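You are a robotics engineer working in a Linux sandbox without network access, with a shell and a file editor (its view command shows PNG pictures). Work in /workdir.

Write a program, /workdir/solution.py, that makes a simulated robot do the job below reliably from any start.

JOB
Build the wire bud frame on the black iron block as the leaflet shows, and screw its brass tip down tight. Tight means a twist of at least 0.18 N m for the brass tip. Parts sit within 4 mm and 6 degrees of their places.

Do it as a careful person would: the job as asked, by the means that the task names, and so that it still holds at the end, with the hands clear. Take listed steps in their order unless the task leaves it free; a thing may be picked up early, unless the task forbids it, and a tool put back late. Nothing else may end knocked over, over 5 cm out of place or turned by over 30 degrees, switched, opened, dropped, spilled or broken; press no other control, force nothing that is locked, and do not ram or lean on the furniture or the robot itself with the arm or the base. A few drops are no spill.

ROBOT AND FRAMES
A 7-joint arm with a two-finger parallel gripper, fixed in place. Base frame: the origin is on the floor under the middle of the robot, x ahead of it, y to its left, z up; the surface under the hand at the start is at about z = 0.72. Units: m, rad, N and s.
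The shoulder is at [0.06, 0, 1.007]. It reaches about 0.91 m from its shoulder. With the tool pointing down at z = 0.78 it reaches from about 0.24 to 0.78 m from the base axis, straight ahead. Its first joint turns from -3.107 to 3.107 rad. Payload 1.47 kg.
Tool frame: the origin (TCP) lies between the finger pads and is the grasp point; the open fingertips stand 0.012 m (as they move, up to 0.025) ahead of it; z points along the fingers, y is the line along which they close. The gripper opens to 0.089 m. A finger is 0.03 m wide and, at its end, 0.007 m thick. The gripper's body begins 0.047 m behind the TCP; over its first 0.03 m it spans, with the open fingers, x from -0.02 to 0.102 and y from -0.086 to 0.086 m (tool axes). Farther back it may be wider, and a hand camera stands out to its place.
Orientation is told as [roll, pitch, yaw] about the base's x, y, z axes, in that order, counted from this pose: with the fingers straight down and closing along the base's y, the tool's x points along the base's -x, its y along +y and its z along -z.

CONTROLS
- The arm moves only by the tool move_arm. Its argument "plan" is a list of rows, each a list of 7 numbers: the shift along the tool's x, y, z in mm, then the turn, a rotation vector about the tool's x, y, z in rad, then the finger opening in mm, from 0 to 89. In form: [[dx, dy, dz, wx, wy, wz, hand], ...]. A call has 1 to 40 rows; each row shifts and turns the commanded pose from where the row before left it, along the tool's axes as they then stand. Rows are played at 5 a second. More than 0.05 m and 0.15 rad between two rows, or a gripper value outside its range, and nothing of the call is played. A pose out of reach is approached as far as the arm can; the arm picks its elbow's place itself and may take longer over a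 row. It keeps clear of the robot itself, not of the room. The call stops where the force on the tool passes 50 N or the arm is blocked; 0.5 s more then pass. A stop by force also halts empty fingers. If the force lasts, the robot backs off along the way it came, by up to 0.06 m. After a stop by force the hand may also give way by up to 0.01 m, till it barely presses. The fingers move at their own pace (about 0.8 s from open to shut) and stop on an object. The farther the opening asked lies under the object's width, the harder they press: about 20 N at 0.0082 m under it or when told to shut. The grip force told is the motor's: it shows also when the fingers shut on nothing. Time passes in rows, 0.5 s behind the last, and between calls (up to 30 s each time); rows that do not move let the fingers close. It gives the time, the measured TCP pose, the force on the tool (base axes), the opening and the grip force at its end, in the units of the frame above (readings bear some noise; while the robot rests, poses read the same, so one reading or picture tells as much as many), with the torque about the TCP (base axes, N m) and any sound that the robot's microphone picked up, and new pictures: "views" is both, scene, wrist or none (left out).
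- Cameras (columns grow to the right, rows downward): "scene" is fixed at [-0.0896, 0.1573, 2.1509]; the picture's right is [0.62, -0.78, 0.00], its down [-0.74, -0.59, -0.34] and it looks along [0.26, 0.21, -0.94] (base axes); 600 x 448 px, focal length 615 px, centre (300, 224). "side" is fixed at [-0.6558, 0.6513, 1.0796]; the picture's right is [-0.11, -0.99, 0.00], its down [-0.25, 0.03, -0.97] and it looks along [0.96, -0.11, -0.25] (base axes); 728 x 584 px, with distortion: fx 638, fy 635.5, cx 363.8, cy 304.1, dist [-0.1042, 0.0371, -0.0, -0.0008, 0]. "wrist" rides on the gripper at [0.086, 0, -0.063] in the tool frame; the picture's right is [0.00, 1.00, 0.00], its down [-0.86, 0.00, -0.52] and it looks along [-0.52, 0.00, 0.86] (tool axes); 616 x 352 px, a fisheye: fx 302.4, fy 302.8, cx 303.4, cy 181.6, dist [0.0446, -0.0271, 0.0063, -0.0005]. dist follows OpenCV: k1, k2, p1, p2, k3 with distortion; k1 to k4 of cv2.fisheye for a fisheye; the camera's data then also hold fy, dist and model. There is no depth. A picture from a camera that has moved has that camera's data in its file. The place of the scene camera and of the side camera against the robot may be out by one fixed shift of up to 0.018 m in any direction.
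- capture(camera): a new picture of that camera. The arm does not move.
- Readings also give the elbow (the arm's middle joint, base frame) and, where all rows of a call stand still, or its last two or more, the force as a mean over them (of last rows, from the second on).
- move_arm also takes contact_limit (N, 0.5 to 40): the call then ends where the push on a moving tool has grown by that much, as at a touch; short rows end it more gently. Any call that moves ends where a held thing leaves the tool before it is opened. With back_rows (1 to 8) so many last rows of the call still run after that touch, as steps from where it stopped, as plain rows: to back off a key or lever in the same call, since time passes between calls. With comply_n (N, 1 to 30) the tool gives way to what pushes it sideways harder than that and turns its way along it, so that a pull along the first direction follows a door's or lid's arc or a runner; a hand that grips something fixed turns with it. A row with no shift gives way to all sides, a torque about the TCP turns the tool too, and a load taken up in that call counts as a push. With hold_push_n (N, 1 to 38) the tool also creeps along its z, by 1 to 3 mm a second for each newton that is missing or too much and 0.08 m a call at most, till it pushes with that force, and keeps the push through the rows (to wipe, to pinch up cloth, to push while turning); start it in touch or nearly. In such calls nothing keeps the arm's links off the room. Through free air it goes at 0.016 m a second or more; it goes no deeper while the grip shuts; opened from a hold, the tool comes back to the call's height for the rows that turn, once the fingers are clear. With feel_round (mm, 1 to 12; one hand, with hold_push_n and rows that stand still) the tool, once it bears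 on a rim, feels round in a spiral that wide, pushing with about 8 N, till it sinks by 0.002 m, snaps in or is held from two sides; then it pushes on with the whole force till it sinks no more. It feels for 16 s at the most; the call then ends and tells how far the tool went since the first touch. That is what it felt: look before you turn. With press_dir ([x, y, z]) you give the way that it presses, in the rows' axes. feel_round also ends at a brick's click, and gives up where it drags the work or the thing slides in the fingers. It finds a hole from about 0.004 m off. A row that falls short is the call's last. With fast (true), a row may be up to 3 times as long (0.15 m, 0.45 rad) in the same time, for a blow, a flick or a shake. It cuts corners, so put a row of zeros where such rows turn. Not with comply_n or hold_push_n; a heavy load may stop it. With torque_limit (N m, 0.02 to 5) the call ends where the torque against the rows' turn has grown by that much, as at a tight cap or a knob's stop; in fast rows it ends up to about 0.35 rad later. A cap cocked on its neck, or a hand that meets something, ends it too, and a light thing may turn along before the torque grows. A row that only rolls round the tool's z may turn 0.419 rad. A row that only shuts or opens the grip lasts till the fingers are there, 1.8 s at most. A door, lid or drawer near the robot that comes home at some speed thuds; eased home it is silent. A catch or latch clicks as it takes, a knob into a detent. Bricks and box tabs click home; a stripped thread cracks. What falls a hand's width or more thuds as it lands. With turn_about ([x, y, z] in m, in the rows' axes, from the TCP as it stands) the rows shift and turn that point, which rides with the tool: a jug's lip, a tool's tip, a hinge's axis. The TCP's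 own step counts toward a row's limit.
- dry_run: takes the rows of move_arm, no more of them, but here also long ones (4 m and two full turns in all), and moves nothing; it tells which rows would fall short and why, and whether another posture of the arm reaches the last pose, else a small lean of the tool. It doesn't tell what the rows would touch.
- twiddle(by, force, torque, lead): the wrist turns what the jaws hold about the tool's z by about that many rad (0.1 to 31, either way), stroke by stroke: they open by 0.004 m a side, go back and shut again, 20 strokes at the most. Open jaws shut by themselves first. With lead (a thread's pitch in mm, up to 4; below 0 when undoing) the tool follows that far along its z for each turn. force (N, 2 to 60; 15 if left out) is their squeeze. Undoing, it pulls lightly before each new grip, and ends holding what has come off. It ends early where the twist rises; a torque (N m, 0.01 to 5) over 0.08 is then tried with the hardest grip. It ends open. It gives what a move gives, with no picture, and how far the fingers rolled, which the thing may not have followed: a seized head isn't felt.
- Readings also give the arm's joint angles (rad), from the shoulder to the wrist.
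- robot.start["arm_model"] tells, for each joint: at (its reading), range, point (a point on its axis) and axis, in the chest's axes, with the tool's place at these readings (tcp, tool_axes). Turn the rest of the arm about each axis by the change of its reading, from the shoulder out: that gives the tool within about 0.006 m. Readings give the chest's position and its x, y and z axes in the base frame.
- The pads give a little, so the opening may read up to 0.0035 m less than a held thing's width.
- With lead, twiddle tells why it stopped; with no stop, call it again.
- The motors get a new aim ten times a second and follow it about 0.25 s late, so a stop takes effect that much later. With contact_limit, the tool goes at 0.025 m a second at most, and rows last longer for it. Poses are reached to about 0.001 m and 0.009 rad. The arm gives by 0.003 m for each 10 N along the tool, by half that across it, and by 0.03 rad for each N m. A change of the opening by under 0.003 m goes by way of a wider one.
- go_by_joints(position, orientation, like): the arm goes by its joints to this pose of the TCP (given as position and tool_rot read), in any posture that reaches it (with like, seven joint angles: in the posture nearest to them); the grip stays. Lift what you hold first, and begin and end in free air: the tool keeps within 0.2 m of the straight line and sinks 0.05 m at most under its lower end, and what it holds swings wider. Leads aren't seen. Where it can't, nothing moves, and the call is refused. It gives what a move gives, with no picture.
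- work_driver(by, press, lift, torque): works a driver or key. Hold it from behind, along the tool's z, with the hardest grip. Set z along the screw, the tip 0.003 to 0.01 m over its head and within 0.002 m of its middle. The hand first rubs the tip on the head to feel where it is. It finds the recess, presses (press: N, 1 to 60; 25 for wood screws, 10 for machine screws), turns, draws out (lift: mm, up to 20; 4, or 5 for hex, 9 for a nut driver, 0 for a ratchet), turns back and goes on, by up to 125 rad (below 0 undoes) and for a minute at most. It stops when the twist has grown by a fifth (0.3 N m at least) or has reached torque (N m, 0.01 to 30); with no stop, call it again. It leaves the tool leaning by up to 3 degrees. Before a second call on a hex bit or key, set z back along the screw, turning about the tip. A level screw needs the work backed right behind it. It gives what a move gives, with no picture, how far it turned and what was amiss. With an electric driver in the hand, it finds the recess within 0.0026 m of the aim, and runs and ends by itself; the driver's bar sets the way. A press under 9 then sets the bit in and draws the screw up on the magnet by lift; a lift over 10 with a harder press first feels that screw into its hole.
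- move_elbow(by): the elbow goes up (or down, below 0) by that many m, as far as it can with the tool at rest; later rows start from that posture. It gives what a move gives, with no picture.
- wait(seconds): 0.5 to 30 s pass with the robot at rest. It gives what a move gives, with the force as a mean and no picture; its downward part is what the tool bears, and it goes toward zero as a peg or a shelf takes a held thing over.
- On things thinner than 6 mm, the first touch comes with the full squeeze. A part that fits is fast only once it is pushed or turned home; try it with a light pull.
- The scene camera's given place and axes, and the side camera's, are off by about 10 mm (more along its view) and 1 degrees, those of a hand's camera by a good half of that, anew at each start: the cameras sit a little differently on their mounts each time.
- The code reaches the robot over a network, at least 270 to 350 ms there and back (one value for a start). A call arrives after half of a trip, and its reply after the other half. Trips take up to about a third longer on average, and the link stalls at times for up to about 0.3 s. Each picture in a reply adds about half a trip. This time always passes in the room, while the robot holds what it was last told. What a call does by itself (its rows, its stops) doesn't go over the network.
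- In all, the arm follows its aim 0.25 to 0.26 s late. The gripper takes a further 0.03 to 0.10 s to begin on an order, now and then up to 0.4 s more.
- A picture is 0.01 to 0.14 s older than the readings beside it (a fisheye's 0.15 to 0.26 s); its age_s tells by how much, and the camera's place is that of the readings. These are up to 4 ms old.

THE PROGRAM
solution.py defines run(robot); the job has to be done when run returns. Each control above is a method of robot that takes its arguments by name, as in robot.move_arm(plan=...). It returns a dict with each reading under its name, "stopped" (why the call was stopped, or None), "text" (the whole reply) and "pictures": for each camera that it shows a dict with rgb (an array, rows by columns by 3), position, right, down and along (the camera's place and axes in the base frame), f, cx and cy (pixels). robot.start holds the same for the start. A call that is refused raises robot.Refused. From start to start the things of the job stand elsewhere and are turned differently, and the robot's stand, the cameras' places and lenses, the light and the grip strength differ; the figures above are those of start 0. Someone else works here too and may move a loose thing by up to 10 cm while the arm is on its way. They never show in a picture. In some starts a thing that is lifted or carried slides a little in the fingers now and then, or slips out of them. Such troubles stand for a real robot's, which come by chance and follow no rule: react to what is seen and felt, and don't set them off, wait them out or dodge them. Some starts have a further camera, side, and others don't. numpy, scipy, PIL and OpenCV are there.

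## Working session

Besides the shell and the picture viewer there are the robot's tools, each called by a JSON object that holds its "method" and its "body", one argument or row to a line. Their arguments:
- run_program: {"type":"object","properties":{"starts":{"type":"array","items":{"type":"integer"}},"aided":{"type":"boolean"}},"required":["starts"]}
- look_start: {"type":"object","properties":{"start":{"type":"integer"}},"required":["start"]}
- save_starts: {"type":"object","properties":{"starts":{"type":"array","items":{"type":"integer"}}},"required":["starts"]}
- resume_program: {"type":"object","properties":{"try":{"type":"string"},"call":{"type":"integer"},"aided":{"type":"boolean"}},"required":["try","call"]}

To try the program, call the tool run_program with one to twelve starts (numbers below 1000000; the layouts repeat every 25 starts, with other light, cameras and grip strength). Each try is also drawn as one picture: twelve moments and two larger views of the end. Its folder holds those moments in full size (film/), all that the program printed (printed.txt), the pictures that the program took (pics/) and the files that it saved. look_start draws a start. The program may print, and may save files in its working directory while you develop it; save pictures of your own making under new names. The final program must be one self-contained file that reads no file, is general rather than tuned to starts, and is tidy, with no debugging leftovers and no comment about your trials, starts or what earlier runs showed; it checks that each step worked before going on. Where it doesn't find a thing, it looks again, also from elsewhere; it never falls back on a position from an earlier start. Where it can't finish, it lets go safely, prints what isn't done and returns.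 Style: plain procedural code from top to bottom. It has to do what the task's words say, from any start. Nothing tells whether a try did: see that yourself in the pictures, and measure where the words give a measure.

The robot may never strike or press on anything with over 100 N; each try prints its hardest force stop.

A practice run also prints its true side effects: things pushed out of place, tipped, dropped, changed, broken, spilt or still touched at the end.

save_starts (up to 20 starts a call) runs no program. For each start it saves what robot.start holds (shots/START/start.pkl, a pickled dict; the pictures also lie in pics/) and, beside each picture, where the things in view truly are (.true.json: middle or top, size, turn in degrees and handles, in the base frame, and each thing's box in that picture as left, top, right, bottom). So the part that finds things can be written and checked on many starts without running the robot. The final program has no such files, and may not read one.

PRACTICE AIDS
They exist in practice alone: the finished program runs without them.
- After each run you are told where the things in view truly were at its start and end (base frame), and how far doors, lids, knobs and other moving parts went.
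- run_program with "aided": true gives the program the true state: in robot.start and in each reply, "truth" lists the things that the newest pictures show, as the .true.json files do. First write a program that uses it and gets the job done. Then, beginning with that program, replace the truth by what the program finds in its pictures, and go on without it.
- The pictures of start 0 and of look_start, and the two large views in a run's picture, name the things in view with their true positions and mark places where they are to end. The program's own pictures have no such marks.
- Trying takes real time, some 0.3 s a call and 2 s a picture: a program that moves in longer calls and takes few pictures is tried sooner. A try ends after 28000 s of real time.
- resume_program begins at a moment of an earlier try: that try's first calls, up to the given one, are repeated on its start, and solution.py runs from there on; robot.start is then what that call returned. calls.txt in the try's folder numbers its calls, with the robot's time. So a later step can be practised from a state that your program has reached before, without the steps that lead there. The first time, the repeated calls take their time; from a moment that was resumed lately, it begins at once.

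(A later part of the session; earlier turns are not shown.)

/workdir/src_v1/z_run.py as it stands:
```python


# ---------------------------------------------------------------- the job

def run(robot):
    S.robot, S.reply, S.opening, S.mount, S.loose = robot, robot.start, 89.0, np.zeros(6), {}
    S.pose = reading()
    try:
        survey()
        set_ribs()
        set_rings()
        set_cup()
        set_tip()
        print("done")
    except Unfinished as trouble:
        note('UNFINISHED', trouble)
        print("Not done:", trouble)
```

```bash
cd /workdir && wc -l src/*.py && cat mk.sh && cat src/a_head.py src/b_move.py
```

```text
   189 src/a_head.py
   230 src/b_move.py
    70 src/c_cam.py
    77 src/d_block.py
    89 src/e_board.py
    27 src/f_prong.py
   182 src/g_parts.py
   105 src/g_ribspot.py
    96 src/h_survey.py
   138 src/i_room.py
   304 src/j_grip.py
   213 src/k_steps.py
   182 src/l_ribs.py
   225 src/m_fallen.py
    26 src/z_run.py
  2153 total
#!/bin/bash
cd /workdir; cat src/[a-y]_*.py "$@" dev/dbg.py > solution.py; python3 -m py_compile solution.py
"""Builds the wire bud frame on the iron block: ribs, band, hoops, crown cup and brass tip.

Lengths are in metres and angles in radians; finger openings are in millimetres.
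"""
from types import SimpleNamespace

import cv2
import numpy as np
from scipy import ndimage
from scipy.optimize import least_squares
from scipy.spatial import cKDTree
from scipy.spatial.transform import Rotation

UP = np.array([0.0, 0.0, 1.0])
MM = 0.001

# The robot.
TOOL_DOWN = np.diag([-1.0, 1.0, -1.0])
SHOULDER = np.array([0.06, 0.0, 1.007])
CAMERA_AT = np.array([0.0862, 0.0, -0.0628])
CAMERA_AXES = np.array([[0.0, -0.856, -0.517], [1.0, 0.0, 0.0], [0.0, -0.517, 0.856]])
FOREARM_RADIUS = 0.055

# The room that each box of the hand should have, from the fingertips to the wrist, and the cost of a collision.
HAND_ROOM = np.array([4, 5, 8, 10, 14, 14, 16, 20]) * MM
BLOCKED = 100.0

# The block, with heights counted from its top. Its rod ends in the threaded stud.
BLOCK_RADIUS, BLOCK_HEIGHT, ROD_HEIGHT = 0.070, 0.030, 0.227
SLOT_MIDDLE, SLOT_DEPTH = 0.043, 0.024

# The two parts boards, left (1) and right (-1): half sizes and places, away from the robot and toward the block.
BOARD_HEIGHT = 0.009
BOARD_HALF = np.array([0.100, 0.190])
HOLDERS = [(-0.020, 0.158), (-0.020, 0.116), (-0.020, 0.074), (-0.020, 0.032)]
HOLDER_HALF, HOLDER_HEIGHT, RAIL_HEIGHT = (0.026, 0.012), 0.027, 0.020
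RAILS = {1: [((-0.020, -0.090), (0.005, 0.052)), ((0.020, -0.090), (0.005, 0.052))],
         -1: [((0.0, -0.030), (0.086, 0.005)), ((0.0, -0.110), (0.086, 0.005))]}
FREE_SPOTS = [(1, 0.055, 0.100), (1, 0.055, 0.020), (1, -0.065, 0.090), (-1, 0.055, 0.100), (-1, 0.055, 0.030),
              (-1, -0.065, 0.090), (-1, 0.0, -0.070)]
RIB_BEDS = [(side, outward, inward) for side in (1, -1) for outward in (0.055, 0.145) for inward in (0.05, 0.1)]

# The leaflet leans behind the block: half its width, its depth, its height and its slope.
LEAFLET_HALF, LEAFLET_DEPTH, LEAFLET_HEIGHT, LEAFLET_SLOPE = 0.210, 0.193, 0.265, 2.0

# A rib's wires in millimetres, outward and upward from the middle of its foot's lower edge.
RIB_WIRES = [
    [(15, 24), (18.5, 33), (28.5, 48), (37, 63), (41.5, 76), (42, 94), (38.5, 112), (32, 128), (23, 144), (11.5, 158),
     (-1.5, 174), (-10.5, 186), (-19, 198), (-25.5, 212), (-26.5, 233)],
    [(-15, 24), (-12, 37), (-5, 48.5), (4, 63), (12.5, 78), (14.5, 94), (13, 110), (9, 125), (3.5, 139), (-9, 166),
     (-19, 186), (-25, 200), (-27, 214)],
    [(18, 33), (-5, 48.5), (37, 63), (12.5, 78), (42, 94), (13, 110), (32, 128), (3.5, 139), (12, 157), (-9, 166)],
    [(42, 74.5), (55, 74.5)], [(26, 140.5), (38, 140.5)], [(-10, 186), (3, 186)]]
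RIB_FOOT = np.array([-0.013, 0.0, -0.110])
RIB_GRIP, RIB_PRONG, RIB_HEIGHT = (0.009, 0.169), (0.054, 0.075), 0.234

# Where a fallen rib can be taken: outward and upward in millimetres, the slant of its edges if they run side by side.
RIB_HOLDS = [(0, 12, 0.0), (7, 40, 0.52), (14, 52, 0.52), (26.8, 100, -0.05), (24.5, 114, -0.2), (15, 140, None),
             (2, 162, None), (-13, 185, None)]
RIB_THICKNESS, RIB_WIDTH = 3.0, 31.0

# The parts. Heights count from a part's middle, and seat is that middle's height over the block's top.
# The pads bear on a part between the heights of side, where it is width millimetres thick, and end at reach.
RIB = SimpleNamespace(name="rib", side=(0.0, 0.0), reach=-0.010, match=0.4, wire=0.0026)
BAND = SimpleNamespace(name="woven band", radius=0.0905, half=0.0115, seat=0.0635, side=(0.002, 0.010), reach=-0.004,
                       match=0.5, width=4.0, wire=0.0032, wires=(-0.010, 0.010), home=(1, 0.0, -0.090))
LARGE_HOOP = SimpleNamespace(name="large hoop", radius=0.0725, half=0.0035, seat=0.121, side=(0.0, 0.0), reach=-0.008,
                             match=0.6, width=6.5, wire=0.005, wires=(0.0,), home=(-1, 0.0, -0.070))
SMALL_HOOP = SimpleNamespace(name="small hoop", radius=0.036, half=0.0035, seat=0.166, side=(0.0, 0.0), reach=-0.010,
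                             match=0.6, width=77.0, wire=0.005, wires=(0.0,), home=(1, 0.0, -0.090))
CUP = SimpleNamespace(name="crown cup", radius=0.025, half=0.011, seat=0.205, side=(-0.006, 0.004), reach=-0.008,
                      match=0.62, width=50.0, profile=np.array([(-11, 25), (4, 25), (11, 21)]) * MM)
TIP = SimpleNamespace(name="brass tip", radius=0.013, half=0.018, seat=0.234, side=(-0.014, -0.005), reach=-0.015,
                      match=0.5, width=26.0, profile=np.array([(-18, 13), (-4.5, 13), (0, 11.2), (8, 5.8), (18, 1.3)]) * MM)
RINGS = (BAND, LARGE_HOOP, SMALL_HOOP)
PARTS = (*RINGS, CUP, TIP)

THREAD_PITCH, TWIST = 1.25, 0.27

# Places to look at when a part is sought: from the block, away from the robot and to the left, and the camera's side.
TABLE_SWEEP = [(0.05, -0.3, 0.0), (-0.1, -0.25, 0.0), (-0.03, -0.5, -1.0), (-0.1, -0.05, 2.3), (0.12, -0.15, -1.5),
               (0.0, 0.3, 0.0), (-0.1, 0.15, -2.3), (0.12, 0.15, 1.5), (-0.03, 0.5, 1.0), (0.0, -0.35, 2.0)]

# Offsets in millimetres at which a rib's foot is tried on its slot: along and across it.
SLOT_PROBES = ([(0, 0), (0, 0), (-2.5, 0), (2.5, 0), (-5, 0), (5, 0), (0, 1.5), (0, -1.5), (-7.5, 0), (7.5, 0)]
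               + [(along, across) for along in (-2.5, 2.5, -5, 5) for across in (1.5, -1.5)]
               + [(-10, 0), (10, 0), (-12.5, 0), (12.5, 0), (0, 3), (0, -3)])
WIDE_PROBES = sorted(((along, across) for along in np.arange(-4, 5, 2) for across in np.arange(-6, 7, 1.2)),
                     key=lambda probe: np.hypot(1.5 * probe[0], probe[1]))

# Offsets in millimetres at which a part is tried on the stud: along and across the fingers' closing line.
STUD_PROBES = [(0, 0), (0, 1.4), (0, -1.4), (1.2, 0), (-1.2, 0), (0, 0), (0, 2.8), (0, -2.8),
               (1.2, 1.4), (-1.2, 1.4), (1.2, -1.4), (-1.2, -1.4), (0, 0), (0, 4.2), (0, -4.2), (0, 0)]

S = SimpleNamespace()


class Unfinished(Exception):
    """A step that cannot be completed."""


# ---------------------------------------------------------------- geometry

def turn(vector):
    return Rotation.from_rotvec(vector).as_matrix()


def turn_of(matrix):
    return Rotation.from_matrix(matrix).as_rotvec()


def wrap(angle, period=2 * np.pi):
    return (angle + period / 2) % period - period / 2


def heading(angle):
    """Level unit vectors for one angle or an array of angles."""
    return np.stack([np.cos(angle), np.sin(angle), np.zeros_like(angle)], -1)


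def angle_of(vector):
    return float(np.arctan2(vector[1], vector[0]))


def bearing(point):
    """Direction of a point as seen from the shoulder."""
    return angle_of(point - SHOULDER)


def unit(vector):
    return vector / (np.linalg.norm(vector, axis=-1, keepdims=True) + 1e-12)


def angle_between(one, other):
    return float(np.arccos(np.clip(one @ other, -1, 1)))


def level(vector):
    return np.array([vector[0], vector[1], 0.0])


def at_height(point, z):
    return np.array([point[0], point[1], z])


def upright(yaw):
    """Tool axes with the fingers straight down and the camera on the side that yaw points to."""
    return turn(UP * (yaw + np.pi)) @ TOOL_DOWN


def placed(places, axes, points):
    """Where points that ride with a body come to lie in each of its poses."""
    return places[..., None, :] + points @ np.swapaxes(axes, -1, -2)


def axes_about(axis):
    """Axes whose third is the given one, and whose first is level."""
    first = unit(np.cross(UP, axis)) if abs(axis[2]) < 0.99999 else heading(0.0)
    return np.stack([first, np.cross(axis, first), axis], 1)


def along_wires(wires, step):
    """Evenly spread points on some polylines, and the direction of the line at each."""
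    points, directions = [], []
    for wire in wires:
        for start, end in zip(wire, wire[1:]):
            count = max(1, round(np.linalg.norm(end - start) / step))
            points += [start + (end - start) * (k + 0.5) / count for k in range(count)]
            directions += [unit(end - start)] * count
    return np.array(points), np.array(directions)


def swung(pose, pivot, rotation):
    """A pose turned about a pivot by a rotation vector."""
    return pivot + turn(rotation) @ (pose[0] - pivot), turn(rotation) @ pose[1]


def circle(radius, height, count):
    return radius * heading(np.linspace(0, 2 * np.pi, count + 1)) + height * UP


def shape_parts():
    """Gives each part its points in its own axes; those of wire parts come with the wire's direction."""
    wires = [np.insert(np.array(wire) * MM, 1, 0.0, axis=1) + RIB_FOOT for wire in RIB_WIRES]
    RIB.points, RIB.directions = along_wires(wires, 0.007)
    for ring in RINGS:
        ring.points, ring.directions = along_wires([circle(ring.radius, height, 72) for height in ring.wires], 1.0)
    for solid in (CUP, TIP):
        solid.points = np.vstack([circle(radius, height, 16) for height, radius in solid.profile])

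# ---------------------------------------------------------------- moving

def reading():
    """The measured place and axes of the tool."""
    axes = Rotation.from_euler("xyz", S.reply["tool_rot"]).as_matrix() @ TOOL_DOWN
    return np.array(S.reply["position"], float), axes


def stretch(place, axes):
    """Distance from the shoulder to the wrist; the arm is straight at 0.649."""
    arm = place - SHOULDER
    axial = (arm * axes[..., 2]).sum(-1)
    return np.hypot(np.linalg.norm(np.cross(arm, axes[..., 2]), axis=-1) - 0.076, axial - 0.247)


def leaned(place, axes, angle):
    """The axes turned, by one angle or several, so that the fingers point away from the robot."""
    return turn(np.multiply.outer(angle, heading(bearing(place) - np.pi / 2))) @ axes


def holding(point, place, axes, limit=0.632):
    """The tool pose that puts a point of the tool at a place, leaning no more than the reach asks."""
    leaning = leaned(place, axes, np.arange(0.0, 1.3, 0.01))
    places = place - leaning @ point
    least = np.maximum(stretch(places, leaning), limit).argmin()
    return places[least], leaning[least]


def within_reach(place, axes, limit=0.632):
    return holding(np.zeros(3), place, axes, limit)


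def lean_and_roll(place, axes):
    """Splits tool axes into a lean from the vertical and the wrist's roll from its middle."""
    pivot = np.cross(-UP, axes[:, 2])
    lean = pivot / max(np.linalg.norm(pivot), 1e-9) * np.arccos(np.clip(-axes[2, 2], -1, 1))
    return lean, wrap(angle_of(turn(-lean) @ axes[:, 0]) - bearing(place))


def line(start, end, step=0.045, swing=0.14):
    """Poses along a straight line, turning the shortest way."""
    rotation = turn_of(start[1].T @ end[1])
    count = max(1, int(np.ceil(max(np.linalg.norm(end[0] - start[0]) / step, np.linalg.norm(rotation) / swing))))
    return [(start[0] + (end[0] - start[0]) * k / count, start[1] @ turn(rotation * k / count))
            for k in range(1, count + 1)]


def arc(start, end):
    """Poses along a curve round the robot that keeps the wrist's roll within its range."""
    def numbers(pose):
        lean, roll = lean_and_roll(*pose)
        return np.r_[np.linalg.norm(level(pose[0] - SHOULDER)), bearing(pose[0]), pose[0][2], roll, lean]

    def pose_of(x):
        place = at_height(SHOULDER + x[0] * heading(x[1]), x[2])
        return within_reach(place, turn(x[4:]) @ upright(x[1] + x[3]), limit)

    limit = max(0.63, stretch(*start), stretch(*end)) + 0.002
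    first, last = numbers(start), numbers(end)
    way = np.hypot(max(first[0], last[0]) * (last[1] - first[1]), np.linalg.norm((last - first)[[0, 2]]))
    swing = np.hypot(last[1] + last[3] - first[1] - first[3], np.linalg.norm(last[4:] - first[4:]))
    count = max(1, int(np.ceil(max(way / 0.044, swing / 0.135))))
    poses = [start]
    for k in range(1, count + 1):
        poses += line(poses[-1], end if k == count else pose_of(first + (last - first) * k / count), 0.049, 0.148)
    return poses[1:]


def play(poses, still=0, views="none", **options):
    """Sends the tool through the poses and keeps track of its commanded pose. True if nothing stopped it."""
    poses = [step for pair in zip([S.pose, *poses], poses) for step in line(*pair, 0.0495, 0.149)]
    poses += [poses[-1] if poses else S.pose] * still
    while poses:
        batch, poses = poses[:40], poses[40:]
        trail = [S.pose] + batch
        plan = [[*(a[1].T @ (b[0] - a[0]) / MM), *turn_of(a[1].T @ b[1]), S.opening] for a, b in zip(trail, batch)]
        S.reply = S.robot.move_arm(plan=np.array(plan, float).tolist(), views="none" if poses else views, **options)
        S.pose = batch[-1]
        place, axes = reading()
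        if S.reply["stopped"]:
            steps = [pose for a, b in zip(trail, batch) for pose in line(a, b, 0.3 * MM, 0.003)]
            S.pose = min(steps, key=lambda pose: np.linalg.norm(pose[0] - place)
                         + 0.1 * np.linalg.norm(turn_of(pose[1].T @ axes)))
        fell_short = "out of reach" in S.reply["text"]
        if fell_short or "now the measured one" in S.reply["text"] or np.linalg.norm(S.pose[0] - place) > 0.008:
            S.pose = (place, axes)
        if fell_short or S.reply["stopped"]:
            return False
    if still >= 2:
        S.pose = (reading()[0], S.pose[1])
    return True


def move(place, axes=None, step=0.045, **options):
    """A straight move of the tool."""
    return play(line(S.pose, (place, S.pose[1] if axes is None else axes), step), **options)


def fingers(opening, still=2, **options):
    S.opening = opening
    play([], still, **options)


def joint_frames(angles):
    """Tool pose, joint points and joint axes of the arm at these joint angles."""
    model = S.robot.start["arm_model"]
    chest = np.array(S.robot.start["chest position"])
    rotation, shift, points, axes = np.eye(3), np.zeros(3), [], []
    for axis, point, angle, rest in zip(model["axis"], model["point"], angles, model["at"]):
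        axis, point = unit(np.array(axis)), chest + point
        points.append(rotation @ point + shift)
        axes.append(rotation @ axis)
        step = turn(axis * (angle - rest))
        shift, rotation = shift + rotation @ (point - step @ point), rotation @ step
    tool = rotation @ (chest + model["tcp"]) + shift, rotation @ np.array(model["tool_axes"]).T
    return tool, np.array(points), np.array(axes)


def plain_posture(place, axes):
    """Joint angles for a pose with the elbow up."""
    angles = np.array([bearing(place), 0, 0, 1.8, 0, 1.2, -lean_and_roll(place, axes)[1]])
    for _ in range(40):
        tool, points, joints = joint_frames(angles)
        jacobian = np.vstack([np.cross(joints, tool[0] - points).T, 0.3 * joints.T])
        jacobian[:, 2] = 0
        miss = np.r_[place - tool[0], 0.3 * turn_of(axes @ tool[1].T)]
        change = jacobian.T @ np.linalg.solve(jacobian @ jacobian.T + 1e-4 * np.eye(6), miss)
        angles += change / max(1.0, np.abs(change).max() / 0.3)
    return angles


def go_by_joints(place, axes):
    """Goes to a pose high over the table and takes up the plain posture there."""
    angles = Rotation.from_matrix(axes @ TOOL_DOWN).as_euler("xyz")
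    try:
        S.reply = S.robot.go_by_joints(position=place.tolist(), orientation=angles.tolist(),
                                       like=plain_posture(place, axes).tolist())
    except S.robot.Refused:
        return play(arc(S.pose, (place, axes)))
    S.pose = reading() if S.reply["stopped"] else (place, axes)
    return not S.reply["stopped"]


def elbow_up():
    """Brings the elbow back over the arm's line, so that the forearm stays high."""
    if abs(S.reply["joint angles"][2]) > 0.35:
        S.reply = S.robot.move_elbow(by=0.3)


def viewpoint(target, distance, yaw, slant=0.3, floor=0.0):
    """A tool pose that shows the target from that distance, with the camera on the yaw side.

    slant is the angle between the line of sight and the fingers; floor is the lowest height of the tool.
    """
    for angle in np.arange(0.0, 1.3, 0.03):
        axes = leaned(target, upright(yaw), angle)
        sight = axes @ np.array([-np.sin(slant), 0, np.cos(slant)])
        place = target - sight * distance - axes @ CAMERA_AT
        place = place - sight * max(0.0, floor - place[2]) / max(-sight[2], 0.3)
        if stretch(place, axes) < 0.625:
            break
    return place, axes


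def look_from(pose):
    """Goes there, comes to rest and takes a picture with the hand's camera."""
    play(arc(S.pose, pose), still=3, views="wrist")
    return wrist_picture()


def carry(point, places, axes, start=None, limit=0.632):
    """Poses that take a point of the tool along straight lines through the places."""
    poses = [start or S.pose]
    for place in places:
        here = poses[-1][0] + poses[-1][1] @ point
        for waypoint, _ in line((here, axes), (place, axes), 0.04):
            poses += line(poses[-1], holding(point, waypoint, axes, limit), 0.049)
    return poses[1:]


def where(point):
    """Measured place of a point that rides with the tool."""
    place, axes = reading()
    return place + axes @ point


def in_tool(place):
    """A place in the tool's measured axes."""
    origin, axes = reading()
    return axes.T @ (place - origin)


def aim(point, target, loose=None):
    """Brings a point of the tool over the target, as finely as the arm's millimetre steps allow.

    A miss in the direction loose counts for less.
    """
    weights = np.eye(3) if loose is None else np.eye(3) - 0.6 * np.outer(loose, loose)
    steps = patch(np.zeros(3), 0.0, span(MM, MM), span(MM, MM)).reshape(-1, 3)
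    for _ in range(4):
        miss = level(target - where(point))
        options = np.round(miss / MM) * MM + steps
        costs = np.linalg.norm((miss - options) @ weights, axis=1)
        if np.linalg.norm(miss @ weights) < max(0.5 * MM, costs.min() + 0.15 * MM):
            break
        if not move(S.pose[0] + options[costs.argmin()], still=1):
            break


def clear_height():
    """A height of the tool at which the fingers pass over everything."""
    return max([S.block[2] + 0.268] + [centre[2] + 0.06 for centre, _ in S.poses.values()])


def rise():
    """Straight up to the clear height."""
    if S.pose[0][2] < clear_height():
        play(carry(np.zeros(3), [at_height(S.pose[0], clear_height())], S.pose[1], limit=0.64))


def gap():
    """The measured opening of the fingers in millimetres."""
    return S.reply["finger_gap"] / MM



def touch_down(distance, force=2.0):
    """Lowers the tool slowly until it meets something. True if it did."""
    return not move(S.pose[0] - distance * UP, step=MM, contact_limit=force)
```

```bash
cd /workdir && cat src/l_ribs.py src/z_run.py
```

```text
# ---------------------------------------------------------------- the ribs

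def on_rib(foot, axes, offsets):
    """A point of a rib, given its foot and the axes of a tool that would grip it squarely."""
    return foot + offsets[0] * axes[:, 0] - offsets[1] * axes[:, 2]


def rib_tilt(stand):
    """How far the newest picture shows the rib in a slot or a holder to tilt outward; None if it shows none."""
    axes = upright(stand.yaw)
    expected = on_rib(stand.foot, axes, RIB_PRONG)
    seen, contrast = prong_end(wrist_picture(), expected + 0.008 * axes[:, 0], axes[:, 0], axes[:, 1], 0.017, 0.006)
    note('look', (seen - expected) @ axes * 1000, contrast)
    return float((seen - expected) @ axes[:, 0] / 0.064) if contrast > 0.85 else None


def rib_grip(stand, tilt=0.0):
    """The tool pose that grips the rib in a slot or a holder."""
    axes = turn(heading(stand.yaw + np.pi / 2) * tilt) @ upright(stand.yaw)
    return within_reach(on_rib(stand.foot, axes, RIB_GRIP), axes, 0.642)


def grip_rib(stand, tilt=0.0):
    """Comes down over a standing rib and shuts the fingers on it. True if they hold it."""
    S.opening = 28.0
    place, axes = rib_grip(stand, tilt)
    play(arc(S.pose, within_reach(at_height(place, clear_height()), axes)))
    elbow_up()
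    S.tag = 'down'
    if not play(carry(np.zeros(3), [place], axes, limit=0.642)):
        return False
    S.tag = 'closed'
    fingers(0.0, 3, views="wrist")
    return 1.5 < gap() < 5.0


def let_go_of_rib():
    fingers(16.0, 2)
    rise()


def stands_upright(stand):
    """Checks by eye, and in doubt by touch, that a rib stands in a slot or a holder; rights it if it is wedged."""
    missed = False
    for _ in range(5):
        S.tag = 'over'
        look_from(within_reach(at_height(rib_grip(stand)[0], clear_height()), upright(stand.yaw)))
        tilt = None if missed else rib_tilt(stand)
        stand.filled = True
        if tilt is not None and abs(tilt) < 0.045:
            return True
        missed = not grip_rib(stand, tilt or 0.0)
        felt = 0.0 if missed else rib_tilt(stand) or 0.0
        if abs(felt) >= 0.045:
            S.tag = 'right'
            play(line(S.pose, rib_grip(stand, (tilt or 0.0) - felt), 0.006))
        let_go_of_rib()
        if abs(felt) < 0.045 and not (missed and tilt):
            stand.filled = not missed
            return stand.filled
    raise Unfinished("a rib does not stand upright")


def held_prong():
    """Where the held rib's lowest prong ends, along the tool's x; None if it is not seen."""
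    place, axes = reading()
    expected = place + axes @ np.array([RIB_PRONG[0] - RIB_GRIP[0], 0.0, RIB_GRIP[1] - RIB_PRONG[1]])
    seen, contrast = prong_end(wrist_picture(), expected, axes[:, 0], axes[:, 1], 0.014, 0.002)
    note('prong', (in_tool(seen) - in_tool(expected)) * 1000, contrast)
    return in_tool(seen)[0] if contrast > 0.6 else None


def carry_rib(foot, stand):
    """Lifts the gripped rib and brings it just over a slot or a holder, a little outward of it."""
    beside = stand.foot + stand.depth * UP + 0.025 * heading(stand.yaw)
    high = S.block[2] + RIB_HEIGHT + 0.011
    S.tag = 'lift'
    poses = line(S.pose, (S.pose[0] + 0.024 * UP, S.pose[1]), 0.008)
    poses += carry(foot, [at_height(where(foot), high)], S.pose[1], poses[-1])
    poses += arc(poses[-1], holding(foot, at_height(beside, high), upright(stand.yaw)))
    poses += carry(foot, [beside + 0.040 * UP], upright(stand.yaw), poses[-1], 0.64)
    if not play(poses, still=3, views="wrist") or gap() < 1.0:
        raise Lost


def lower_foot(foot, stand, depth, force=3.0):
    """Lowers the rib's foot to a depth under the mouth of a slot, or until it meets something. Gives its depth."""
    mouth = stand.foot[2] + stand.depth
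    S.tag = 'push'
    move(S.pose[0] - (where(foot)[2] - mouth + depth) * UP, contact_limit=force)
    if gap() < S.opening + 1.0:
        raise Lost
    return mouth - where(foot)[2]


def feel_sag(foot, axes, stand):
    """Touches the rib's foot down beside a slot. Gives how much lower it hangs than was thought."""
    beside = stand.foot + stand.depth * UP + 0.007 * heading(stand.yaw + np.pi / 2)
    play(carry(foot, [beside + 0.040 * UP], axes, limit=0.643))
    sag = 0.5 * MM - lower_foot(foot, stand, 0.008, 2.0)
    move(S.pose[0] + 0.005 * UP, still=2, views="wrist")
    return sag


def goes_home(foot, stand):
    """Tries the rib's foot on the slot below it and pushes it home; if it does not go in, lifts it again."""
    depth = lower_foot(foot, stand, stand.depth + 0.004)
    note('depth', depth * 1000, gap())
    if depth < 0.005:
        move(S.pose[0] + (depth + 0.005) * UP, still=2, views="wrist")
    elif depth < stand.depth - 0.003:
        lower_foot(foot, stand, stand.depth + 0.002, 6.0)
    return depth >= 0.005


def insert_rib(foot, before, stand):
    """Feels for the slot with the foot of a rib that may have slid in the fingers. True if the rib went in.

    before is where the prong was seen when the rib was gripped.
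    """
    outward, aside = heading(stand.yaw), heading(stand.yaw + np.pi / 2)
    mouth, slid = stand.foot + stand.depth * UP, 0.0
    sag = max(0.0, feel_sag(foot, upright(stand.yaw), stand))
    for along, across in SLOT_PROBES:
        now = held_prong()
        slid = slid if before is None or now is None else now - before
        shift = 1.6 * (slid - 0.26 * sag) * (max(abs(slid), sag / 3) > 0.7 * MM) + along * MM
        point = foot + [shift, 0.0, sag]
        axes = turn(aside * max(0.0, shift - 0.002) / RIB_GRIP[1]) @ upright(stand.yaw)
        target = mouth + across * MM * aside
        S.tag = 'aim'
        play(carry(point, [target + 0.005 * UP], axes, limit=0.643), still=2)
        aim(point, target, outward)
        miss = target - where(point)
        note('probe', along, across, 'slid', slid * 1000, 'sag', sag * 1000, 'shift', shift * 1000, 'miss', np.array([miss @ outward, miss @ aside]) * 1000)
        if goes_home(point, stand):
            return True
    return False


def move_rib(source, target):
    """Takes the rib from one slot or holder to another. Where it falls on the way, that is noted."""
    for _ in range(3):
        if not stands_upright(source):
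            return
        S.fallen = source.foot
        if grip_rib(source):
            foot, before = in_tool(source.foot) * [1, 0, 1], held_prong()
            try:
                carry_rib(foot, target)
                if not insert_rib(foot, before, target):
                    source.filled, S.rib_width = False, RIB_THICKNESS
                    return lay_rib_down((foot - upright(0.0).T @ RIB_FOOT, upright(0.0).T))
            except Lost:
                note('LOST', S.reply['text'].splitlines()[-1][:50], S.reply['position'], [(t['centre'], t['tilt']) for t in S.reply.get('truth') or [] if t['name'] == 'wire rib' and t['tilt'] > 2])
                S.fallen = where(foot)
            else:
                S.tag = 'open'
                source.filled, S.fallen = False, target.foot
                let_go_of_rib()
                stands_upright(target)
                return
        let_go_of_rib()
    source.filled = False


def set_ribs():
    """Fills the slots from the far side to the near one, each from the next holder on its own side."""
    disturbed = False
    for _ in range(40):
        empty = [index for index, slot in enumerate(S.slots) if not slot.filled]
        full = [index for index, holder in enumerate(S.holders) if holder.filled]
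        if len(full) < len(empty):
            disturbed = True
            recover_rib()
        elif empty:
            move_rib(S.holders[min(full, key=lambda index: ((index - empty[0]) % 2, index))], S.slots[empty[0]])
        elif not disturbed or all([stands_upright(slot) for slot in S.slots]):
            return
    raise Unfinished("not all ribs stand in their slots")


# ---------------------------------------------------------------- the job

def find_small_parts():
    """Makes sure that the places of the cup and the tip are known, so that the hand can keep clear of them."""
    for part in (CUP, TIP):
        if part.name not in S.poses:
            find_part(part)


def run(robot):
    S.robot, S.reply, S.opening, S.mount, S.poses = robot, robot.start, 89.0, np.zeros(6), {}
    S.pose = reading()
    shape_parts()
    try:
        survey()
        lay_out()
        set_ribs()
        find_small_parts()
        for part in PARTS:
            set_part(part)
        print("done")
    except Unfinished as trouble:
        note('UNFINISHED', trouble)
        print("Not done:", trouble)
```

```bash
cd /workdir && cat src/m_fallen.py
```

```text
# ---------------------------------------------------------------- a fallen rib

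def find_rib():
    """Looks for the loose rib where it fell, then all along the table, and notes its pose. Gives the pictures."""
    rise()
    S.opening = 10.0
    last = S.poses.pop(RIB.name, None)
    fall = at_height(S.fallen + 0.06 * heading(table_yaw()), table_height() + 0.03)
    places = sorted((on_table(0.04, leftward) + 0.03 * UP for leftward in span(0.36, 0.18)),
                    key=lambda place: np.linalg.norm(place - fall))
    for attempt, place in enumerate([None] * bool(last) + [fall, fall] + places):
        score, pose, pictures = RIB.match, last, []
        if place is not None:
            S.tag = 'ribsearch'
            yaws = bearing(place) + np.array([2.0, 0.7, -0.7, -2.0]) + 0.5 * (attempt % 2)
            pictures = [look_from(viewpoint(place, 0.36, yaw, 0.55, clear_height())) for yaw in yaws]
            score, pose = spot_rib(pictures, place, 0.26)
            note('ribsearch', score, pose[0] * 1000, pose[1][:, 1])
        if score > 0.6 * RIB.match:
            S.tag = 'ribstereo'
            pictures += two_views(pose[0], RIB, 0.3)
            score, pose = fit_rib(pictures, rough_rib(pictures, pose)[1])
            note('ribstereo', score, pose[0] * 1000, pose[1][:, 1], pose[1][:, 2])
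            if score > RIB.match:
                S.poses[RIB.name], S.fallen = pose, pose[0]
                return pictures
    raise Unfinished("a rib has fallen and was not found")


def rib_choices(pose, width):
    """Ways to take a loose rib by its edges or by its faces, like grip_choices; those cost less that can stand it up."""
    for outward, upward, slant in RIB_HOLDS:
        point = pose[0] + pose[1] @ (RIB_FOOT + np.array([outward, 0, upward]) * MM)
        if width == RIB_THICKNESS:
            for angle in span(np.pi, np.pi / 12):
                for camera_side in (0, np.pi):
                    square = pose[1] @ turn([0, angle, 0]) @ upright(camera_side)
                    yield point, square, 0.0, 4 + 3 * abs(angle) + 15 * (abs(angle) > 0.9 or upward < 100)
        elif slant is not None:
            way = -np.sign(pose[1][2, 1]) * pose[1][:, 1]
            for camera_side in (1, -1):
                along = camera_side * pose[1] @ [np.sin(slant), 0, np.cos(slant)]
                for lean in span(0.6, 0.1):
                    yield (point, np.stack([along, np.cross(way, along), way], 1), lean,
                           10 * abs(lean) + 4 * abs(slant) + 20 * (camera_side < 0 or upward < 100))


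def plan_rib_grip(stands=None):
    """The cost and the tool pose of the best grip on the loose rib, among the given standing ribs; opens for it."""
    pose = S.poses[RIB.name]
    others = np.vstack([obstacles(RIB, stands), placed(*pose, RIB.points)])
    cost, grip, width = min(((*best_grip(RIB, rib_choices(pose, width), width, others), width)
                             for width in (RIB_WIDTH, RIB_THICKNESS)), key=lambda plan: plan[0])
    S.opening, S.rib_width = open_for(width), width
    return cost, grip


def tool_for(held, pose):
    """The tool pose that puts a held part into a pose."""
    axes = pose[1] @ held[1].T
    return pose[0] - axes @ held[0], axes


def in_the_way(grip, stand):
    """Whether a rib in a slot or a holder would hinder the hand on its way down to a pose."""
    places = grip[0] + np.arange(0.0, 0.25, 0.03)[:, None] * UP
    return cost_of_points(placed(*standing(stand), RIB.points), places, np.tile(grip[1], (len(places), 1, 1)),
                          np.full(len(places), S.rib_width + 22)).max() >= BLOCKED


def overlap(upper, lower):
    """Whether some of the upper points lie straight over the lower ones."""
    offsets = upper[:, None] - lower
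    return bool(((np.linalg.norm(offsets[..., :2], axis=-1) < 0.007) & (offsets[..., 2] > -0.003)).any())


def best_stand(held):
    """The slot or holder into which a rib so held is best put, with the others that have to be empty for it."""
    best = BLOCKED, None, []
    for stand in S.slots + S.holders:
        place, axes = tool_for(held, standing(stand))
        cost = hindrance(place[None], axes[None], S.rib_width + 12, obstacles(RIB, []), (0.03, 0.07, 0.14, 0.2))[0]
        if cost < BLOCKED:
            empty = [other for other in S.slots + S.holders if other is stand or in_the_way((place, axes), other)]
            cost += 25 * sum(other.filled for other in empty) + 3 * (-axes[2, 2] < 0.5) * (abs(wrap(
                angle_of(axes[:, 2]) - bearing(place))) < 0.4)
            best = min(best, (cost, stand, empty), key=lambda plan: plan[0])
    note('stand', best[0], best[1] and best[1].foot * 1000, [other.filled for other in best[2]])
    return best[1:]


def make_room(stand, keep_empty):
    """Moves a standing rib to a slot or a holder that is not needed empty and is clear of the loose rib."""
    loose = placed(*S.poses[RIB.name], RIB.points)
    for target in S.slots + S.holders:
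        if (not target.filled and not any(target is other for other in keep_empty)
                and cKDTree(loose).query(placed(*standing(target), np.vstack([RIB.points, RIB_FOOT])))[0].min() > 0.03):
            fallen = S.fallen
            move_rib(stand, target)
            S.fallen = fallen
            return
    raise Unfinished("there is no room to stand a fallen rib up")


def over_everything(held):
    """A height of the tool at which the held rib clears the frame however it is turned."""
    return S.block[2] + 0.25 + np.linalg.norm(placed(*held, np.vstack([RIB.points, RIB_FOOT])), axis=1).max()


def see_held_rib(held):
    """Checks that the loose rib is still in the fingers, and measures in the newest picture how it sits there now."""
    if gap() < S.opening + 1.0:
        raise Lost
    place, axes = reading()
    pictures, pivot = [wrist_picture()], (place + axes @ [0.0, 0.0, 0.015], axes)
    pose = place + axes @ held[0], axes @ held[1]
    flat = S.rib_width == RIB_THICKNESS
    shifts, tilts = ([0.002, 0.0, 0.002], [0.0, 0.02, 0.0]) if flat else ([0.002, 0.001, 0.001], [0.03, 0.03, 0.03])
    score, (centre, turned) = fit_part(pictures, RIB, pose, shifts, tilts, pivot)
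    note('heldrib', score, (in_tool(centre) - held[0]) * 1000, np.degrees(turn_of(axes.T @ turned @ held[1].T)), gap())
    return (in_tool(centre), axes.T @ turned) if score > 0.25 and not flat else held


def back_off(height):
    """Lets the loose rib go, draws the fingers off it, and goes up to a height and back to the plain posture."""
    S.tag = 'backoff'
    fingers(S.rib_width + 12, 3)
    move(S.pose[0] - 0.035 * S.pose[1][:, 2], step=0.012)
    play(carry(np.zeros(3), [at_height(S.pose[0], height)], S.pose[1]))
    plain = within_reach(S.pose[0], upright(bearing(S.pose[0])))
    play(arc(S.pose, plain))
    go_by_joints(*plain)


def lay_rib_down(held):
    """Lays the held rib as flat as the grip allows on a free place, to take it anew from there."""
    height = over_everything(held)
    play(carry(np.zeros(3), [at_height(S.pose[0], height)], S.pose[1]))
    others, plans = obstacles(RIB), []
    for roll in span(np.pi, np.pi / 6):
        for pitch in (0.0, 0.4, 0.8, 1.2):
            for side, outward, inward in RIB_BEDS:
                for yaw in S.boards[side][1] + np.arange(4) * np.pi / 2:
                    axes = turn(UP * yaw) @ turn([0, np.pi / 2 - pitch, 0]) @ turn(UP * roll)
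                    if (axes @ held[1].T)[2, 2] < -0.7:
                        centre = on_board(side, outward, inward)
                        points = placed(centre, axes, np.vstack([RIB.points, RIB_FOOT]))
                        floor = ground(points, 0.003)
                        cost = (crowding(cKDTree(others[:, :2]).query(points[:, :2])[0].min() - 0.003, 0.03) + 20 * pitch
                                + 300 * np.ptp(floor) + 5 * (1 - abs(axes[2, 1]))
                                + 30 * ramp(stretch(centre + 0.02 * UP, TOOL_DOWN), 0.6, 0.65))
                        plans.append((cost, centre + ((floor - points[:, 2]).max() + 0.004) * UP, axes))
    costs, centres, attitudes = (np.array(column) for column in zip(*plans))
    axes = attitudes @ held[1].T
    places = centres - axes @ held[0]
    cost, best = cheapest(costs, lambda some: hindrance(places[some], axes[some], S.rib_width + 12, others))
    note('laydown', cost, costs[best], centres[best] * 1000, attitudes[best][:, 1], attitudes[best][:, 2])
    S.tag = 'laydown'
    play(arc(S.pose, within_reach(at_height(places[best], height), axes[best])))
    play(carry(np.zeros(3), [places[best] + 0.04 * UP], axes[best], limit=0.645))
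    move(S.pose[0] - 0.04 * UP, contact_limit=2.0)
    S.poses[RIB.name], S.fallen = (where(held[0]), reading()[1] @ held[1]), where(held[0])
    back_off(clear_height() + 0.05)


def stand_rib_up(held):
    """Lifts the loose rib and feels it into a slot or a holder; where that cannot be done, lays it down anew."""
    height = over_everything(held)
    S.tag = 'riblift'
    poses = line(S.pose, within_reach(S.pose[0] + 0.03 * UP, S.pose[1], 0.645), 0.008)
    play(poses + carry(np.zeros(3), [at_height(S.pose[0], height)], S.pose[1], poses[-1], 0.645), still=3, views="wrist")
    held = see_held_rib(held)
    stand, empty = best_stand(held)
    if not stand or any(other.filled for other in empty):
        return lay_rib_down(held)
    place, axes = tool_for(held, standing(stand))
    S.tag = 'ribturn'
    play(arc(S.pose, within_reach(at_height(place, height), axes)), still=3, views="wrist")
    held = see_held_rib(held)
    foot, axes = held[0] + held[1] @ RIB_FOOT, tool_for(held, standing(stand))[1]
    play(carry(foot, [at_height(stand.foot, where(foot)[2])], axes))
    sag = feel_sag(foot, axes, stand)
    foot = foot - sag * axes.T @ UP
    outward, aside = heading(stand.yaw), heading(stand.yaw + np.pi / 2)
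    for along, across in WIDE_PROBES:
        aim(foot, stand.foot + (along * outward + across * aside) * MM, outward)
        note('wide', along, across, 'sag', sag * 1000)
        if goes_home(foot, stand):
            S.fallen = stand.foot
            back_off(height)
            stands_upright(stand)
            return
    lay_rib_down(held)


def recover_rib():
    """Takes one step toward having the loose rib stand again: makes room for the hand, or takes the rib."""
    find_small_parts()
    pictures = find_rib()
    pose = S.poses[RIB.name]
    cost, grip = plan_rib_grip()
    if cost >= BLOCKED:
        cost, grip = plan_rib_grip([])
    if cost >= BLOCKED:
        raise Unfinished("a rib has fallen where the hand cannot take it")
    _, empty = best_stand((grip[1].T @ (pose[0] - grip[0]), grip[1].T @ pose[1]))
    empty = [stand for stand in S.slots + S.holders if in_the_way(grip, stand)
             or overlap(placed(*standing(stand), RIB.points), placed(*pose, RIB.points))] + empty
    for stand in empty:
        if stand.filled:
            note('make room', stand.foot * 1000)
            return make_room(stand, empty)
    grip = approach(RIB, pictures, plan_rib_grip)
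    if grip and close_on(grip, S.rib_width):
        centre, axes = S.poses.pop(RIB.name)
        held = in_tool(centre), reading()[1].T @ axes
        try:
            stand_rib_up(held)
        except Lost:
            note('LOST loose', S.reply['position'])
            S.fallen = where(held[0])
            play(carry(np.zeros(3), [at_height(S.pose[0], over_everything(held))], S.pose[1]))
            back_off(S.pose[0][2])
```

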